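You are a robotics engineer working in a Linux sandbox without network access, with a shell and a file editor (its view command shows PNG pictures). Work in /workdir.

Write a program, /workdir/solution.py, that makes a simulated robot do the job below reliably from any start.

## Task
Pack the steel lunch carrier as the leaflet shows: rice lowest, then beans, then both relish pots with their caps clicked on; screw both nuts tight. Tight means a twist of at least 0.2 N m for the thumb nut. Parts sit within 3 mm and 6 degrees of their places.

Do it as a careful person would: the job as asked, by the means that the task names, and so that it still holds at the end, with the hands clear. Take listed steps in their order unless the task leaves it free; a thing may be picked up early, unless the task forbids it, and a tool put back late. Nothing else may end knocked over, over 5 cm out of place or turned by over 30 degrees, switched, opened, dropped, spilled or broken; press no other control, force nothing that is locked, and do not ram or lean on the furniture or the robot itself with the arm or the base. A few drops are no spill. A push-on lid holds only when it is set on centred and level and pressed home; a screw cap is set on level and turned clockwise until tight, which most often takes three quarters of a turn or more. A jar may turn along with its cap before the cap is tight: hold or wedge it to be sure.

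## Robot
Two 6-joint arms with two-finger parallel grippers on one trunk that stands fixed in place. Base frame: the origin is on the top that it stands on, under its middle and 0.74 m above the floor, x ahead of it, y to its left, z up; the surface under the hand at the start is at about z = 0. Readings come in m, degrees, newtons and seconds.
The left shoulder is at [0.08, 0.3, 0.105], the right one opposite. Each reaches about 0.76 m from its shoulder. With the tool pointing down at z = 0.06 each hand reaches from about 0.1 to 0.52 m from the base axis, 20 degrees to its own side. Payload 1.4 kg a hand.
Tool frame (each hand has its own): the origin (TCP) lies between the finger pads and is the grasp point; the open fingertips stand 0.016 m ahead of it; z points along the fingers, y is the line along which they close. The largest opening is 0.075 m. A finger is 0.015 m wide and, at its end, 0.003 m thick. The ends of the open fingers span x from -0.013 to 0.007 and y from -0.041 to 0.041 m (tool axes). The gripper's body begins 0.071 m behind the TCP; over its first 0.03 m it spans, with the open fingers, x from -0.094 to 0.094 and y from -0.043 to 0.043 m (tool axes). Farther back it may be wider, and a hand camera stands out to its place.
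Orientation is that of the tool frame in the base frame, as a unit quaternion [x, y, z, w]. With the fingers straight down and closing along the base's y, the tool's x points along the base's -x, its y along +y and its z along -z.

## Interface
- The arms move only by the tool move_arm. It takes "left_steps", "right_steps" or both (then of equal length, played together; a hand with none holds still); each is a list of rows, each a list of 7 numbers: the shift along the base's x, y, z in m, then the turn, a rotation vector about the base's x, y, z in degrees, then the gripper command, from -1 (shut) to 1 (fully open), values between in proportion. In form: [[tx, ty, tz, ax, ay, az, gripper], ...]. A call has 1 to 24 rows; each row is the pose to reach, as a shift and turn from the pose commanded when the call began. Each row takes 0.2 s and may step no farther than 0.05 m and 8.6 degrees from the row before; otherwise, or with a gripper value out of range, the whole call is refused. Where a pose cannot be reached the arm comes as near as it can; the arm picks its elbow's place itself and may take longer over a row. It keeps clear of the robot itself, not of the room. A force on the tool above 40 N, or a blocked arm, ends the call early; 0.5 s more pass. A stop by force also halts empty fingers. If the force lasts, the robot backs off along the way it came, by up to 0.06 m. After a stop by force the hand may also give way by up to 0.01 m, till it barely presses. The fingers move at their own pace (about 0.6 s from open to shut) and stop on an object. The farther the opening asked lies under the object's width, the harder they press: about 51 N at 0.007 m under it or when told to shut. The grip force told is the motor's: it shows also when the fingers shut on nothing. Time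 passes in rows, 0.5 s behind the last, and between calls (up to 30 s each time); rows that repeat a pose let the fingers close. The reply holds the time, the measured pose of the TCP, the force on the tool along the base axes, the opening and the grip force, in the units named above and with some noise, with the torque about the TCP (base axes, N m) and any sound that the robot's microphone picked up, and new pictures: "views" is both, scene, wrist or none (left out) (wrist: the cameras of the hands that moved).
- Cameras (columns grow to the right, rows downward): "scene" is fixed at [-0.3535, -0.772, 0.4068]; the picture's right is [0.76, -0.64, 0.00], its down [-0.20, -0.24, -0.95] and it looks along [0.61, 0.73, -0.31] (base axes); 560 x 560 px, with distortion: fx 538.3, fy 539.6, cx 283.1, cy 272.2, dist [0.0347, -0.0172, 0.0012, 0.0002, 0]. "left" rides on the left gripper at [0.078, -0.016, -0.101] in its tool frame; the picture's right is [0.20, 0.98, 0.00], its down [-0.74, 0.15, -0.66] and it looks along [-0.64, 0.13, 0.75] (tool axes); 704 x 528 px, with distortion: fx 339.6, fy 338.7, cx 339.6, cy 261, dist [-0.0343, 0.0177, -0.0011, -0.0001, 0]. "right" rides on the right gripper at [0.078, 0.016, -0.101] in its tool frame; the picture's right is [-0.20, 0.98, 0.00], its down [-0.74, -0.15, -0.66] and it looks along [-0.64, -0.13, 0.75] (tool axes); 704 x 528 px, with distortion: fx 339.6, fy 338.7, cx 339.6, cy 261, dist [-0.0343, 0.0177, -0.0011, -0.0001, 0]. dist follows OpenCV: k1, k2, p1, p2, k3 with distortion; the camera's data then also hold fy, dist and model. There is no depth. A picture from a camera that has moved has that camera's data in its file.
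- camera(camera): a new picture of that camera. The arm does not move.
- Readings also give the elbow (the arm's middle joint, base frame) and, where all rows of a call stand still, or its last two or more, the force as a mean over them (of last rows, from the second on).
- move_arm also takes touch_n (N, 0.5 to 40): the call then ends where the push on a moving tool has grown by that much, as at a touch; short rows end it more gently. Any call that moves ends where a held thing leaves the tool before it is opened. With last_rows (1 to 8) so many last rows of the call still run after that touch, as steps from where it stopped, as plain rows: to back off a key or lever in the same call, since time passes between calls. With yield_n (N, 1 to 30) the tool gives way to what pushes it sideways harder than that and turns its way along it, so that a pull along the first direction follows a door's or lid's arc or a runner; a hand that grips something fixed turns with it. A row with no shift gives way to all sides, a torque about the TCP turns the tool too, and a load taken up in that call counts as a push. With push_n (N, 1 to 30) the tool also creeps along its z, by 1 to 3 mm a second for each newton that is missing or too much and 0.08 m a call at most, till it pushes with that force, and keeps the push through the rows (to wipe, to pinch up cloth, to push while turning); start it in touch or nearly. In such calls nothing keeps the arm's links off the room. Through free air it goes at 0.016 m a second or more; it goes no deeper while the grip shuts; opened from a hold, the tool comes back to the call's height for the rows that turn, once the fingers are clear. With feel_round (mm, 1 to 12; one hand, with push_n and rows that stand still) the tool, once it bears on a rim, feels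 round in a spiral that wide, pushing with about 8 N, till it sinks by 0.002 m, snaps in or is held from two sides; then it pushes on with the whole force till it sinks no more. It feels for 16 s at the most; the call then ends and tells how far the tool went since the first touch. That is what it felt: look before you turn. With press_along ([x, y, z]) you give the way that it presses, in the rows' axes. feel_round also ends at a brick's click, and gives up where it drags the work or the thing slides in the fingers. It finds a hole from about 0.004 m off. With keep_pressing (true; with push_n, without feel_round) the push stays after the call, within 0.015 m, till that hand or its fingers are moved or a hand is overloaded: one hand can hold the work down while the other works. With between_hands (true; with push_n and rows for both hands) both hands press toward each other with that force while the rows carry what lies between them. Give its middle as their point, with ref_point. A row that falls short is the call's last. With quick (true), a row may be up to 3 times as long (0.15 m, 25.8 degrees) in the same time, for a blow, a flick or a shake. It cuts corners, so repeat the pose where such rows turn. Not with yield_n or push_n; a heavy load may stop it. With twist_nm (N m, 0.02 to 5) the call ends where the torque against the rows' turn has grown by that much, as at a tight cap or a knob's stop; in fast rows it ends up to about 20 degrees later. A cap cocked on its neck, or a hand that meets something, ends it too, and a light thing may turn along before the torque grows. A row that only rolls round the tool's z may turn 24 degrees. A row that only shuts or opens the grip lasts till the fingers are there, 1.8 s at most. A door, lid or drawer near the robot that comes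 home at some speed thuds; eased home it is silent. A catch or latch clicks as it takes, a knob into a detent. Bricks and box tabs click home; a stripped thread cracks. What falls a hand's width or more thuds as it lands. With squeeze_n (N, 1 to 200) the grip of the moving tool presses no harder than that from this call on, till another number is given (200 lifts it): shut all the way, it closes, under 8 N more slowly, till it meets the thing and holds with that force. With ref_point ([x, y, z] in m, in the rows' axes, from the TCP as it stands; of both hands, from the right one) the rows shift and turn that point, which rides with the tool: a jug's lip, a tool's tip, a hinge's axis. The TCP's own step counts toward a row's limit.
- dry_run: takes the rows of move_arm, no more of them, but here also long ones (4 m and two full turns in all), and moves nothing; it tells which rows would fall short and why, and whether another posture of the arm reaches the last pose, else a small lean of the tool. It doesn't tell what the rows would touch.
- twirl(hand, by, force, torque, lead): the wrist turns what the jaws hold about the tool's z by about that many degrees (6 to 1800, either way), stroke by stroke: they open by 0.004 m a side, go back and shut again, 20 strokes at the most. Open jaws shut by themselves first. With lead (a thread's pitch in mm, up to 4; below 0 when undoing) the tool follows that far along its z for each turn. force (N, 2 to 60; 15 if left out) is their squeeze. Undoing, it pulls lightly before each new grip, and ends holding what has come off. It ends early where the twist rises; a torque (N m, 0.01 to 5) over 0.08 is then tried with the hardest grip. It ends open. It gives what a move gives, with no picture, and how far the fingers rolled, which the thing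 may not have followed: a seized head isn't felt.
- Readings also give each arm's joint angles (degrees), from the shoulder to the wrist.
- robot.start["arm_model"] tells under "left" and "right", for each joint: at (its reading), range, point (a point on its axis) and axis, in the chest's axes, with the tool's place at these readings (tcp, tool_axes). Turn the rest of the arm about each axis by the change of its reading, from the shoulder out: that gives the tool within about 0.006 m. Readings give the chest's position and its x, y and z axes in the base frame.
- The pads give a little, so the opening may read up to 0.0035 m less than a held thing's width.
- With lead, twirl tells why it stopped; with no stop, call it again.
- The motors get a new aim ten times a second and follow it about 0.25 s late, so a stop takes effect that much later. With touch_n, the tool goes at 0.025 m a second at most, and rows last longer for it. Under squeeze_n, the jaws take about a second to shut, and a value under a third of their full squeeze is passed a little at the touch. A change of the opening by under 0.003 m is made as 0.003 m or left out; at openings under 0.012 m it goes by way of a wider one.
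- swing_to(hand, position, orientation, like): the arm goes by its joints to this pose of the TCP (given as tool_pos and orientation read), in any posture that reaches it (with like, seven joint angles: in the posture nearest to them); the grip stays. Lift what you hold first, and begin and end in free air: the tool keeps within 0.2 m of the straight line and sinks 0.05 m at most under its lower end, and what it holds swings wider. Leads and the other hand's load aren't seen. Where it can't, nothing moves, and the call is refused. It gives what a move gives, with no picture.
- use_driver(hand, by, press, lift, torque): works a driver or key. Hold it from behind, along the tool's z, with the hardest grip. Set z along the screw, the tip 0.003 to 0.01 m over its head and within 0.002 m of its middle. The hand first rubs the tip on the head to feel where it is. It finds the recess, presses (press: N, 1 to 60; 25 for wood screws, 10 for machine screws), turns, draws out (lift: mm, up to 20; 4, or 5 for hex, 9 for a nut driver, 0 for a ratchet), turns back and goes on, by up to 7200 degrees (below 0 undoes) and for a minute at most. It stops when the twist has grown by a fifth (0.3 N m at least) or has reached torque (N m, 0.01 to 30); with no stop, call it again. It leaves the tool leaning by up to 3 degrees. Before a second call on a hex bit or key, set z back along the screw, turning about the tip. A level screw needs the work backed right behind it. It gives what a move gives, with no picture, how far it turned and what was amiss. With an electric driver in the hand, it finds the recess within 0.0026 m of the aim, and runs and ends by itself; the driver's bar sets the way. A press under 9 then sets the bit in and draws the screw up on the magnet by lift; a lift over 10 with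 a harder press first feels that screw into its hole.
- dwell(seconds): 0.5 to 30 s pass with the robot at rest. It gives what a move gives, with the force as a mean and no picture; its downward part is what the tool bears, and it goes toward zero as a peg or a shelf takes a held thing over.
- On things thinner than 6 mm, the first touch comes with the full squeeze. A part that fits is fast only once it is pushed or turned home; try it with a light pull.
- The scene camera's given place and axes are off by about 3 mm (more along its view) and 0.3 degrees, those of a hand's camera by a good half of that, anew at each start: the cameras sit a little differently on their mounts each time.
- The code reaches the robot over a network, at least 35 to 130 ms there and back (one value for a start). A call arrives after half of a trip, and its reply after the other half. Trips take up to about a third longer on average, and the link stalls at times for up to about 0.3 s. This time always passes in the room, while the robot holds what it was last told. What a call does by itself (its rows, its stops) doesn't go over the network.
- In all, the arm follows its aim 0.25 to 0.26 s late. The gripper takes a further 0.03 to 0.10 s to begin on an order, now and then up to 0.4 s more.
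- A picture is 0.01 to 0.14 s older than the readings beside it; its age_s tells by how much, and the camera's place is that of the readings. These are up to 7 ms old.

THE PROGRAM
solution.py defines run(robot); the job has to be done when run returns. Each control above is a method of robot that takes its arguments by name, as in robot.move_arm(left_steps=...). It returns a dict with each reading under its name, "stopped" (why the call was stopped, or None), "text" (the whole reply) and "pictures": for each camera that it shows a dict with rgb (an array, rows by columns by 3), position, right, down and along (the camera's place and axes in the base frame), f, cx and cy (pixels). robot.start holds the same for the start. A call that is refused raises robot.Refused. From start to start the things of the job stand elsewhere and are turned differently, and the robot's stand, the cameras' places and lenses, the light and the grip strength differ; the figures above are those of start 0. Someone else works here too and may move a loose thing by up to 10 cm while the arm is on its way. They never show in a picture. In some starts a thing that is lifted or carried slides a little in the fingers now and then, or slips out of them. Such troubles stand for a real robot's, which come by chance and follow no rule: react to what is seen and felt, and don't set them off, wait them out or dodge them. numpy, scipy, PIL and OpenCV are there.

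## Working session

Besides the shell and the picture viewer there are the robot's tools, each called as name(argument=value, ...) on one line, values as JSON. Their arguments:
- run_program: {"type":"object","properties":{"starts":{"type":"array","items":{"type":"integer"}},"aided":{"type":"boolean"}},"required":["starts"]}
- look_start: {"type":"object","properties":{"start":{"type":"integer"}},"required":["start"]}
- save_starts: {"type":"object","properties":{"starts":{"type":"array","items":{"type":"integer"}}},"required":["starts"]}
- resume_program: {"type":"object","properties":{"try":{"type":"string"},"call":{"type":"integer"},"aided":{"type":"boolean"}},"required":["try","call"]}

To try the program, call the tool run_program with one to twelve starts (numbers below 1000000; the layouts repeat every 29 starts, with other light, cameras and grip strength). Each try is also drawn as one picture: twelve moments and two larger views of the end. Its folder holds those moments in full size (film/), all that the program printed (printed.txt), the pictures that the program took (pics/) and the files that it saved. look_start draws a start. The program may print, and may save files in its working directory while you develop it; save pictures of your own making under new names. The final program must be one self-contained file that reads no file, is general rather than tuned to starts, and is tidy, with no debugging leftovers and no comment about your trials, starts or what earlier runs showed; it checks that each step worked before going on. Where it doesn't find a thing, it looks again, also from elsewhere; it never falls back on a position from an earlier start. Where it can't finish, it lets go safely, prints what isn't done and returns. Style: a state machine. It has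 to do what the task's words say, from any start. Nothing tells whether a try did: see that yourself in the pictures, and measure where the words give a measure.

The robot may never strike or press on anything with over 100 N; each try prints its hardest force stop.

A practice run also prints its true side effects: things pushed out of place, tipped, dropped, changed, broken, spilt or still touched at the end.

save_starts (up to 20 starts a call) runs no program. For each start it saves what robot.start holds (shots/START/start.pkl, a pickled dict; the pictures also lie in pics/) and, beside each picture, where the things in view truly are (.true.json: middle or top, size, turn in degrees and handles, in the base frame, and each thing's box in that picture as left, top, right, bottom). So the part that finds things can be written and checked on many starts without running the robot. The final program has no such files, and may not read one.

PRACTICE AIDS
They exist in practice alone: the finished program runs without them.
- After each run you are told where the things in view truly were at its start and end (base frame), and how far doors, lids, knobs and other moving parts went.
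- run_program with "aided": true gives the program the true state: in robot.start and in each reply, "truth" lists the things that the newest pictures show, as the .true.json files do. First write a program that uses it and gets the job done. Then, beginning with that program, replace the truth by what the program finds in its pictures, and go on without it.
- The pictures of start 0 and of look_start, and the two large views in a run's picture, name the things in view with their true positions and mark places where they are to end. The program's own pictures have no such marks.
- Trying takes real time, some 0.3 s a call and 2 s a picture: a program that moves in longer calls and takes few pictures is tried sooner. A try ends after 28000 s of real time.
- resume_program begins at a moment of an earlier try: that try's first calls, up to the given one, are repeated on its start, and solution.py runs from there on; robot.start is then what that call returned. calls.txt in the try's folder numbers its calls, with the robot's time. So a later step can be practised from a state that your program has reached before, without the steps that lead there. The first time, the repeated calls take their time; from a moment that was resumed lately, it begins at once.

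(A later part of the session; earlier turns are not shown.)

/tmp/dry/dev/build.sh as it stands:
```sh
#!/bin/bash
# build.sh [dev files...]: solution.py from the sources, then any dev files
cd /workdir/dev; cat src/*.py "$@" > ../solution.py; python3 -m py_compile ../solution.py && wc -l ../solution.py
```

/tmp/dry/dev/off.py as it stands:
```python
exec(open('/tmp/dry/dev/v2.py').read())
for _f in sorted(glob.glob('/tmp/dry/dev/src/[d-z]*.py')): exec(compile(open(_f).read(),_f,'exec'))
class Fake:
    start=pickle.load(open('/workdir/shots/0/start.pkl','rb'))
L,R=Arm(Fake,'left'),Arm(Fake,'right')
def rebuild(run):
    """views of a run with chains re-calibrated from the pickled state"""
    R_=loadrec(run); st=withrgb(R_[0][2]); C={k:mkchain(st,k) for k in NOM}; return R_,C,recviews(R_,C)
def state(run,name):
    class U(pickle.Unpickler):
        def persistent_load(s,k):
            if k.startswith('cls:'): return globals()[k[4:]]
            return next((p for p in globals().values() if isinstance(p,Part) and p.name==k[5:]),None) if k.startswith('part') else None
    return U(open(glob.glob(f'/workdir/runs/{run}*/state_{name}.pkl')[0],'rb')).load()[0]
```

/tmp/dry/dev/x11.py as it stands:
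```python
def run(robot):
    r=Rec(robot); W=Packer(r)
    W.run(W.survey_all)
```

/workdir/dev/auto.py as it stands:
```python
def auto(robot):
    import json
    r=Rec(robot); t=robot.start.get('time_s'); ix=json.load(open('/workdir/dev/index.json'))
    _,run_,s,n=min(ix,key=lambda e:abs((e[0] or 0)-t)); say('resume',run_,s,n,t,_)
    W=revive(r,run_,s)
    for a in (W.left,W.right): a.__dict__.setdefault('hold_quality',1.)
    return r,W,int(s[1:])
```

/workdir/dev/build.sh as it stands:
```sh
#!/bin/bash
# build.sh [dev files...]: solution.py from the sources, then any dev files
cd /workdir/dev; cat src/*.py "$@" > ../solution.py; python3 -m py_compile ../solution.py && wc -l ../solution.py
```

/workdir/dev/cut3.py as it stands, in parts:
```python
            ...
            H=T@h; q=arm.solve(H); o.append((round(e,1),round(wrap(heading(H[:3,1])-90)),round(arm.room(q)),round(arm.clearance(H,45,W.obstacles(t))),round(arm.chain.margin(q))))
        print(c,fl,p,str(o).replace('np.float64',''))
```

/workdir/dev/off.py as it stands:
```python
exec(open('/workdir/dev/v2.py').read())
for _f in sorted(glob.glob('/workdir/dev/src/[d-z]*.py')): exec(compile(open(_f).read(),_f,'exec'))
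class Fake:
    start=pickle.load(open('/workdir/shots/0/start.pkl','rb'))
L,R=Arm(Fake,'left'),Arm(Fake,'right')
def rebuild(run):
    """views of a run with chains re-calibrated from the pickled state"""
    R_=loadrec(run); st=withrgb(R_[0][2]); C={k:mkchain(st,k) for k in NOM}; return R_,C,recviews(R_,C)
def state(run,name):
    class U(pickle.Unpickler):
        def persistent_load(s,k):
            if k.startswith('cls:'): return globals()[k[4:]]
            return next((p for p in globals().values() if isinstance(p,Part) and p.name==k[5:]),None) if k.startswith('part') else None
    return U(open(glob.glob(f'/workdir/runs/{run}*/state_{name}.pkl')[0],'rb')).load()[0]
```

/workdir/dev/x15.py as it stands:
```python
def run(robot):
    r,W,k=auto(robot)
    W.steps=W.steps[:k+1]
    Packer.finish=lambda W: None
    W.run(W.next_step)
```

resume_program(try="049_start118", call=329)

```text
start 118: the program ran to its end; ended at 718 s after 67 calls; force stops 0; side effects: none; picture: runs/062_start118/film.png
truly, at the start (base frame, m): lunch carrier frame middle [0.215, -0.077, 0.084], turned -98.0 degrees; rice tin middle [0.205, 0.314, 0.031], turned 0.0 degrees; dished tin lid middle [0.363, 0.444, 0.015], turned 180.0 degrees; bean tin middle [0.205, 0.184, 0.031], turned 0.0 degrees; dished tin lid middle [0.363, 0.314, 0.015], turned 180.0 degrees; relish tin middle [0.205, 0.444, 0.031], turned 0.0 degrees; dished tin lid middle [0.363, 0.184, 0.015], turned 180.0 degrees; relish pot middle [0.16, -0.221, 0.02], turned 180.0 degrees; relish pot middle [0.16, -0.289, 0.02], turned 180.0 degrees; carrying bar middle [0.29, -0.266, 0.032], turned -90.0 degrees; red lunch spoon middle [0.32, -0.356, 0.078], turned -90.0 degrees; blue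 lunch fork middle [0.32, -0.406, 0.077], turned -90.0 degrees; relish pot cap middle [0.228, -0.221, 0.013], turned 180.0 degrees; thumb nut middle [0.16, -0.396, 0.016], turned 180.0 degrees; relish pot cap middle [0.228, -0.289, 0.013], turned 180.0 degrees; thumb nut middle [0.228, -0.396, 0.016], turned 180.0 degrees
truly, at the end (base frame, m): lunch carrier frame middle [0.215, -0.077, 0.084], turned -98.0 degrees; rice tin middle [0.201, -0.074, 0.029], turned -98.0 degrees; dished tin lid middle [0.202, -0.075, 0.096], turned 115.0 degrees; bean tin middle [0.202, -0.075, 0.077], turned -98.0 degrees; dished tin lid middle [0.201, -0.074, 0.048], turned 154.0 degrees; relish tin middle [0.201, -0.076, 0.125], turned -98.0 degrees; dished tin lid middle [0.201, -0.077, 0.144], turned 130.0 degrees; carrying bar middle [0.201, -0.075, 0.174], turned -98.0 degrees; red lunch spoon middle [0.32, -0.356, 0.078], turned -90.0 degrees; blue lunch fork middle [0.324, -0.405, 0.077], turned -97.0 degrees; thumb nut middle [0.16, -0.396, 0.016], turned 180.0 degrees; thumb nut middle [0.228, -0.396, 0.016], turned 180.0 degrees; large green board middle [0.275, 0.314, 0.004], turned -90.0 degrees; small green board middle [0.245, -0.311, 0.019], turned -90.0 degrees; green checked napkin middle [0.552, 0.398, 0.02], its own corners [[0.562, 0.414, 0.001], [0.458, 0.465, 0.001], [0.479, 0.312, 0.001], [0.632, 0.33, 0.011]], 27% lying open; lunch carrier leaflet middle [0.535, -0.076, 0.133], turned -90.0 degrees
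```

```bash
cd /workdir/dev; cat ../runs/062*/log.txt | sed 's/np.float64//g' | cut -c1-150 | head -34; ./build.sh rec.py auto.py x15.py
```

```text
resume 049_start118 s10 329 544.6 544.6
== state s10 at call 329
clock 0.03 cpu 0.6 sim 544.6
===== carrying bar
topple True 8.96
   loose 0.82 [-0.72 -0.04 -0.   -0.   -0.   -0.28] [ 0.18  0.01  0.18  0.09 -0.03  0.01]
    nb thumb nut 0.63 0.82
  shut 56.8 54.2 [-0.04 -0.33 -0.46  0.05  0.12 -0.06]
> look_round 340
  seen carrying bar 0.87 (array([ 287.62, -244.28,    8.  ]), (-90.79580424334685), (8.173071258288614e-05))
  seen carrying bar 0.83 (array([ 286.66, -244.04,    7.16]), (-90.33552273055263), (4.92677225159794))
> start_over 346
> choose 346
  # 347 dry_run {'every row is in reach': ''}
  grasp toppled bar 8.93 [ 286.66 -244.04    7.16] pitch 27.0 yaw -0.34
> pick 347
   loose 0.91 [-0.57 -0.75  0.49 -1.76 -5.02 -0.51] [ 0.08  0.11 -0.12  0.05  0.09  0.01]
  shut 56.4 53.8 [-0.74  0.02 -0.67 -0.08  0.14 -0.  ]
   load [0.63, 0.84] 2 [-4.58  0.1   0.89 -0.93  1.85 -2.05] 56.4
> right_bar 356
  spot 1496 360 4.21 [ 250. -240.    8.]
> look_round 363
  seen toppled bar 0.9 (array([ 254.02, -241.39,    7.99]), (166.88926669096125), (0.00019557753529823597))
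  seen toppled bar 0.93 (array([ 253.37, -241.39,    7.99]), (-13.037450365798719), (0.0008006548869615344))
> start_over 370
> choose 370
  suited [(5.5, 28), (5.5, 20), (5.5, 35)]
  # 371 dry_run {'every row is in reach': ''}
  grasp carrying bar 8.84 [ 253.37 -241.39    7.99] pitch 28.0 yaw -13.04
> pick 371
   loose 0.86 [-0.87  0.17  0.   -0.    0.   -0.2 ] [ 0.22 -0.04 -0.15  0.16 -0.17  0.01]
    nb thumb nut 0.63 0.77
  shut 13.2 54.2 [ 0.14 -0.43  0.16 -0.25 -0.12  0.1 ]
   load [0.83, 0.82] 4 [ 0.49  0.14 -0.05  0.1  -0.03 -0.07] 13.2
2154 ../solution.py
```

resume_program(try="049_start114", call=72)

```text
start 114: the program ran to its end; ended at 203 s after 46 calls; force stops 0; side effects: none; picture: runs/063_start114/film.png
truly, at the start (base frame, m): lunch carrier frame middle [0.244, -0.073, 0.084], turned -90.0 degrees; rice tin middle [0.205, 0.314, 0.031], turned 0.0 degrees; dished tin lid middle [0.363, 0.444, 0.015], turned 180.0 degrees; bean tin middle [0.205, 0.184, 0.031], turned 0.0 degrees; dished tin lid middle [0.363, 0.314, 0.015], turned 180.0 degrees; relish tin middle [0.205, 0.444, 0.031], turned 0.0 degrees; dished tin lid middle [0.363, 0.184, 0.015], turned 180.0 degrees; relish pot middle [0.161, -0.246, 0.02], turned -175.0 degrees; relish pot middle [0.167, -0.313, 0.02], turned -175.0 degrees; carrying bar middle [0.295, -0.278, 0.032], turned -85.0 degrees; red lunch spoon middle [0.333, -0.365, 0.078], turned -85.0 degrees; blue lunch fork middle [0.337, -0.415, 0.077], turned -85.0 degrees; relish pot cap middle [0.229, -0.239, 0.013], turned -175.0 degrees; thumb nut middle [0.177, -0.42, 0.016], turned -175.0 degrees; relish pot cap middle [0.235, -0.307, 0.013], turned -175.0 degrees; thumb nut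 middle [0.245, -0.414, 0.016], turned -175.0 degrees
truly, at the end (base frame, m): lunch carrier frame middle [0.244, -0.073, 0.084], turned -90.0 degrees; rice tin middle [0.229, -0.072, 0.029], turned -90.0 degrees; dished tin lid middle [0.363, 0.444, 0.015], turned -180.0 degrees; bean tin middle [0.205, 0.184, 0.031], turned 0.0 degrees; dished tin lid middle [0.363, 0.314, 0.015], turned -180.0 degrees; relish tin middle [0.205, 0.444, 0.031], turned 0.0 degrees; dished tin lid middle [0.229, -0.073, 0.048], turned -168.0 degrees; relish pot middle [0.161, -0.246, 0.02], turned -175.0 degrees; relish pot middle [0.167, -0.313, 0.02], turned -175.0 degrees; carrying bar middle [0.295, -0.278, 0.032], turned -85.0 degrees; red lunch spoon middle [0.333, -0.365, 0.078], turned -85.0 degrees; blue lunch fork middle [0.337, -0.415, 0.077], turned -85.0 degrees; relish pot cap middle [0.229, -0.239, 0.013], turned -175.0 degrees; thumb nut middle [0.177, -0.42, 0.016], turned -175.0 degrees; relish pot cap middle [0.235, -0.307, 0.013], turned -175.0 degrees; thumb nut middle [0.245, -0.414, 0.016], turned -175.0 degrees
lid of the rice tin: the lid is not in the fingers
```

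resume_program(try="049_start122", call=68)

```text
start 122: the program ran to its end; ended at 200 s after 43 calls; force stops 0; side effects: none; picture: runs/064_start122/film.png
truly, at the start (base frame, m): lunch carrier frame middle [0.211, -0.082, 0.084], turned -88.0 degrees; rice tin middle [0.205, 0.314, 0.031], turned 0.0 degrees; dished tin lid middle [0.363, 0.444, 0.015], turned 180.0 degrees; bean tin middle [0.205, 0.184, 0.031], turned 0.0 degrees; dished tin lid middle [0.363, 0.314, 0.015], turned 180.0 degrees; relish tin middle [0.205, 0.444, 0.031], turned 0.0 degrees; dished tin lid middle [0.363, 0.184, 0.015], turned 180.0 degrees; relish pot middle [0.163, -0.311, 0.02], turned 177.0 degrees; carrying bar middle [0.294, -0.294, 0.032], turned -93.0 degrees; red lunch spoon middle [0.32, -0.386, 0.078], turned -93.0 degrees; blue lunch fork middle [0.317, -0.436, 0.077], turned -93.0 degrees; relish pot cap middle [0.235, -0.246, 0.013], turned 177.0 degrees; thumb nut middle [0.158, -0.418, 0.016], turned 177.0 degrees; relish pot cap middle [0.231, -0.314, 0.013], turned 177.0 degrees; thumb nut middle [0.226, -0.421, 0.016], turned 177.0 degrees; large green board middle [0.275, 0.314, 0.004], turned -90.0 degrees
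truly, at the end (base frame, m): lunch carrier frame middle [0.211, -0.082, 0.084], turned -88.0 degrees; rice tin middle [0.196, -0.082, 0.029], turned -88.0 degrees; dished tin lid middle [0.363, 0.444, 0.015], turned -180.0 degrees; bean tin middle [0.205, 0.184, 0.031], turned 0.0 degrees; dished tin lid middle [0.363, 0.314, 0.015], turned -180.0 degrees; relish tin middle [0.205, 0.444, 0.031], turned 0.0 degrees; dished tin lid middle [0.197, -0.081, 0.048], turned -155.0 degrees; relish pot middle [0.167, -0.243, 0.02], turned 177.0 degrees; relish pot middle [0.163, -0.311, 0.02], turned 177.0 degrees; carrying bar middle [0.294, -0.294, 0.032], turned -93.0 degrees; red lunch spoon middle [0.32, -0.386, 0.078], turned -93.0 degrees; blue lunch fork middle [0.317, -0.436, 0.077], turned -93.0 degrees; relish pot cap middle [0.235, -0.246, 0.013], turned 177.0 degrees; thumb nut middle [0.158, -0.418, 0.016], turned 177.0 degrees; relish pot cap middle [0.231, -0.314, 0.013], turned 177.0 degrees; thumb nut middle [0.226, -0.421, 0.016], turned 177.0 degrees
lid of the rice tin: the lid is not in the fingers
```

```bash
cd /workdir/dev; for r in 063 064; do cat ../runs/$r*/log.txt | sed 's/np.float64//g' | cut -c1-150 | sed -n '5,26p'; done; cat dry.py | head -40; cat drym.py | head -30
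```

```text
===== lid of the rice tin
> start_over 72
> choose 72
  suited [(5.5, 12), (5.5, 20), (5.5, 28), (5.5, 35)]
  grasp lid 8.99 [359.58 189.9    7.98] pitch 12.0 yaw -24.22
> pick 72
   loose 0.96 [-0.19  0.08 -0.   -0.   -0.   -0.03] [ 0.05 -0.02  0.39  0.12 -0.02  0.  ]
    nb lid 0.55 0.99
  shut 16.4 59.2 [ 0.34  0.26 -0.36 -0.02 -0.15  0.14]
   load [0.94, 0.88] 2 [ 0.71 -0.2   0.01  0.01  0.1   0.01] 16.4
> carry 81
  carry 8.79
  # 82 move_arm stopped in row 6 (left hand): the held thing left the tool; the commanded pose is now the measured one
TROUBLE the lid is not in the fingers 82
> seek 82
> look_round 84
  seen lid 0.99 (array([362.3 , 108.5 ,   5.22]), (-22.210449674199214), (7.1112719771094115))
  seen lid 1.0 (array([363.01, 109.26,   5.43]), (-0.48871569794702124), (7.198471311560574))
> start_over 90
> choose 90
  suited [(5.5, 12), (5.5, 20), (5.5, 28), (5.5, 35)]
  grasp lid 8.99 [363.01 109.26   5.43] pitch 12.0 yaw -32.7
===== lid of the rice tin
> start_over 68
> choose 68
  suited [(5.5, 12), (5.5, 20), (5.5, 28), (5.5, 35)]
  grasp lid 8.99 [356.65 180.6    8.05] pitch 12.0 yaw -24.08
> pick 68
   loose 0.96 [ 0.44  0.87 -0.   -0.    0.   -0.06] [-0.11 -0.22  0.04  0.15 -0.07 -0.02]
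    nb lid 0.57 0.97
  shut 16.3 57.9 [ 0.4  -0.32 -0.84 -0.05 -0.03  0.08]
   load [0.95, 0.89] 2 [ 0.33 -0.07 -0.18  0.1   0.11  0.  ] 16.3
> carry 76
  carry 8.75
  # 77 move_arm stopped in row 8 (left hand): the held thing left the tool; the commanded pose is now the measured one
TROUBLE the lid is not in the fingers 77
> seek 77
> look_round 79
  seen lid 1.05 (array([347.47,  65.86,   0.02]), (-20.551916085056824), (0.0006852558760796545))
  seen lid 1.05 (array([348.26,  65.9 ,   0.03]), (-0.5619292402372512), (0.0014409744137864593))
> start_over 85
> choose 85
  suited [(5.5, 12), (5.5, 20), (5.5, 28), (5.5, 35)]
  grasp lid 8.99 [348.26  65.9    0.03] pitch 12.0 yaw -40.56
# kinematics-only run of the state machine on saved layouts
exec(open('/workdir/dev/off.py').read())
LOG=[]
def say(*a): LOG.append(a); VERB and print(*a)
VERB=os.environ.get('V'); drawn=checkpoint=lambda *a:None; force=chance=truth=lambda *a:''
NAMES={'rice tin':RICE,'bean tin':BEANS,'relish tin':RELISH,'dished tin lid':LID,'relish pot':POT,'relish pot cap':CAP,'thumb nut':NUT,'carrying bar':BAR,'red lunch spoon':SPOON,'blue lunch fork':FORK}
class FR:
    n=0
    class Refused(Exception): pass
def play(s,path,touching=False,**o):
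    for q in path:
        if s.room(q)<-3: say('BODY',s.room(q)); s.reply={'stopped':None}; return False
        s.q=s.aim=q
    s.robot.n+=1; s.robot.rows+=len(path); s.twist=.5 if o.get('twist_nm',0)>.3 else 0; s.heard+='snap'; return True
def grip(s,opening,**o): s.opening=opening; s.width=opening or (np.mean(s.widths) if s.load else 0)
Arm.play=play; Arm.grip=grip; Arm.allows=lambda s,T,k:s.room(s.solve(T))>k-3
by_its_ears=lambda v,T:(T,1); find_mount=lambda v:None; View=lambda *a:None; fit_alone=lambda *a:1
class P(Packer):
    def close_look(s,arm): arm.load and setattr(arm.load,'pose',arm.pose@arm.hold)
    def see_loose(s,*a): pass
    def see_carrier(s,arm,b): s.close_look(arm)
    def see_packed(s): s.step.thing.pose=s.seat; return True
    def find_carrier(s,arm): pass
def layout(n):
    T=[]
    for f in sorted(glob.glob(f'/workdir/shots/{n}/**/*.true.json',recursive=True)):
        d=json.load(open(f))
        for t in (d if isinstance(d,list) else d.get('things',d.get('truth'))):
            if not any(u['name']==t['name'] and norm(vec(*u['centre'])-t['centre'])<.005 for u in T): T.append(t)
    return T
def world(n,st,rng):
    r=FR(); r.start=st; r.rows=0; W=P(r); dx=-rng.uniform(-3,14)*X
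    for a in (W.left,W.right): a.chain.calibration[3:6]=rng.uniform(-1,1,3)*vec(7,2.5,3)*DEG
    T=layout(n)
    for t in T:
        c=vec(*t['centre'])*1000+dx
        if t['name'] in NAMES: W.things.append(Thing(NAMES[t['name']],upright((*c[:2],8),t['yaw'])))
        if 'frame' in t['name']: W.frame=Thing(FRAME,upright((*c[:2],0),t['yaw'])@pose((0,-14.1,0)))
    # complete the tray from its pattern
    bar=next(t for t in W.things if t.part is BAR)
LIB=1
exec(open('/workdir/dev/dry.py').read())
import io,contextlib
from collections import Counter
S=dict(shots()); K=int(os.environ.get('K',3))
RAD={LID:52.2,POT:19,CAP:19,NUT:13}
def foot(t):
    if t.part in TINS: return [(t.at[:2],50.5)]+[(place(t.pose,(s*64,0,0))[:2],8) for s in SIDES]
    if t.part is BAR: return [(place(t.pose,(x,0,0))[:2],11) for x in range(-66,67,11)]
    if t.part in CUTLERY: return [(t.at[:2],25)]
    return [(t.at[:2],RAD[t.part])]
def cp(W):
    memo={id(p):p for p in globals().values() if isinstance(p,Part)}; memo[id(W.robot)]=W.robot
    return copy.deepcopy(W,memo)
for n in map(int,sys.argv[1:]):
    rng=np.random.default_rng(n); W=world(n,S[n],rng); steps=W.steps
    bar=next(t for t in W.things if t.part is BAR); tray=upright(bar.at,wrap(yaw_of(bar.pose)+90,180)-90)@pose((45,-45,0))
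    for k,step in enumerate(steps[:13]):
        W.steps=steps[:k+1]
        for _ in range(K if step.side=='right' else max(K//2,1)):
            V=cp(W); c=[t for t in V.things if t.part is step.part and t not in V.packed]; t=c[rng.integers(len(c))]; T0=t.pose
            for _ in range(300):
                t.pose=shifted(T0,rotation(Z*rng.uniform(0,6.3))@X*rng.uniform(25,100))
                if step.side=='left': on=all(abs(p[0]-275)<155-r*.6 and abs(p[1]-314)<192-r*.6 for p,r in foot(t))
                else: on=all((np.abs(place(inverse(tray),(*p,0))[:2])<vec(125,120)-r).all() for p,r in foot(t))
                if on and all(norm(p-q)>r+s+4 for o in V.things if o is not t and o not in V.packed for p,r in foot(t) for q,s in foot(o)): break
            else: continue
            if len(c)>1 and (k in (6,8,12) or rng.random()<.5): pass
            V.steps[k].thing=t; at=t.at.round(); out=io.StringIO(); LOG.clear()
            V.troubles=0
```

```bash
cd /workdir/dev; tail -15 dry.py; ls ../shots | tr '\n' ' '; time timeout 560 python3 dry.py 0 3 5 9 12 2>&1 | cut -c1-200 | tail -20
```

```text
            if not any(t.part is part and norm(t.at-B[:3,3])<15 for t in W.things): W.things.append(Thing(part,B))
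    for a in (W.left,W.right): W.floors[a]=cv2.convexHull(np.vstack([place(t.pose,t.part.beads[:,:3])[:,:2] for t in W.things if t.at[1]*a.chain.foot[1]>0]).astype(np.float32))
    a,b=(t.at for t in W.things if t.part in CUTLERY); W.fixtures=np.c_[place(upright((a+b)/2,heading(a-b)),BLOCK_EDGES),np.ones(len(BLOCK_EDGES))]
    assert len(W.things)==15,(n,[t.part.name for t in W.things])
    W.things.append(W.frame); W.packed.append(W.frame); W.rest(W.left); W.go(W.right,W.right.leaned(hand_pose(*W.FRAME_VIEWS['right'][1]))); return W
if 'LIB' not in globals():
    import io,contextlib
    S=dict(shots()); seed=int(os.environ.get('SEED',0))
    for n in map(int,sys.argv[1:]):
        if n not in S: continue
        LOG.clear(); t0=time.time(); W=world(n,S[n],np.random.default_rng(n+100*seed)); out=io.StringIO(); W.steps=W.steps[:int(os.environ.get("STEPS",99))]
        with contextlib.redirect_stdout(sys.stdout if VERB else out): W.run(W.next_step)
        g=[(round(float(a[2]),1),a[1]) for a in LOG if a[0]=='  grasp' and a[2]<4]; c=[round(float(a[1]),1) for a in LOG if a[0]=='  carry' and a[1]<3 and a[1]!=0]
        from collections import Counter
        print(n,W.frame.at[:2].round(),round(yaw_of(W.frame.pose)),'%ds'%(time.time()-t0),'narrow',[int(a[1][0]) for a in LOG if a[0]=='  narrow'],'aside',sum(a[0]=='  spot' for a in LOG),'arc',[a[1][0]-a[1][1] for a in LOG if a[0]=='  run down'],g,c,{k[:70]:v for k,v in Counter(out.getvalue().split('\n')).items() if k and 'is packed' not in k},flush=True)
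0 1 10 11 12 13 14 15 17 18 19 2 20 21 22 23 24 25 26 27 28 3 4 5 6 7 8 9 0 [191. -81.] -82 59s narrow [] aside 1 arc [125, 125] [] [] {}
3 [184. -67.] -105 53s narrow [6] aside 1 arc [100, 75] [(4.0, 'thumb nut'), (4.0, 'spoon')] [] {}
5 [227. -81.] -94 67s narrow [] aside 3 arc [95, 85] [(3.2, 'spoon')] [] {}
9 [234. -83.] -91 55s narrow [6] aside 1 arc [125, 125] [] [] {}
12 [199. -79.] -89 49s narrow [6] aside 1 arc [120, 95] [] [] {}
real	4m45.929s
user	4m44.324s
sys	0m1.120s
```

```bash
cd /workdir/dev; rm -rf src_v3; cp -r src src_v3; ./build.sh rec.py x11.py; cat sum.sh
```

```text
2145 ../solution.py
#!/bin/bash
# sum.sh run-prefix : a line for each try
cd /workdir/runs
for d in $1*; do echo "$d $(grep -c TROUBLE $d/log.txt) troubles; rebase $(grep -c rebase $d/log.txt); $(grep END $d/log.txt | cut -c1-60) $(grep TROUBLE $d/log.txt | sed 's/TROUBLE //' | cut -c1-70 | head -14 | tr '\n' ';')"; done
```

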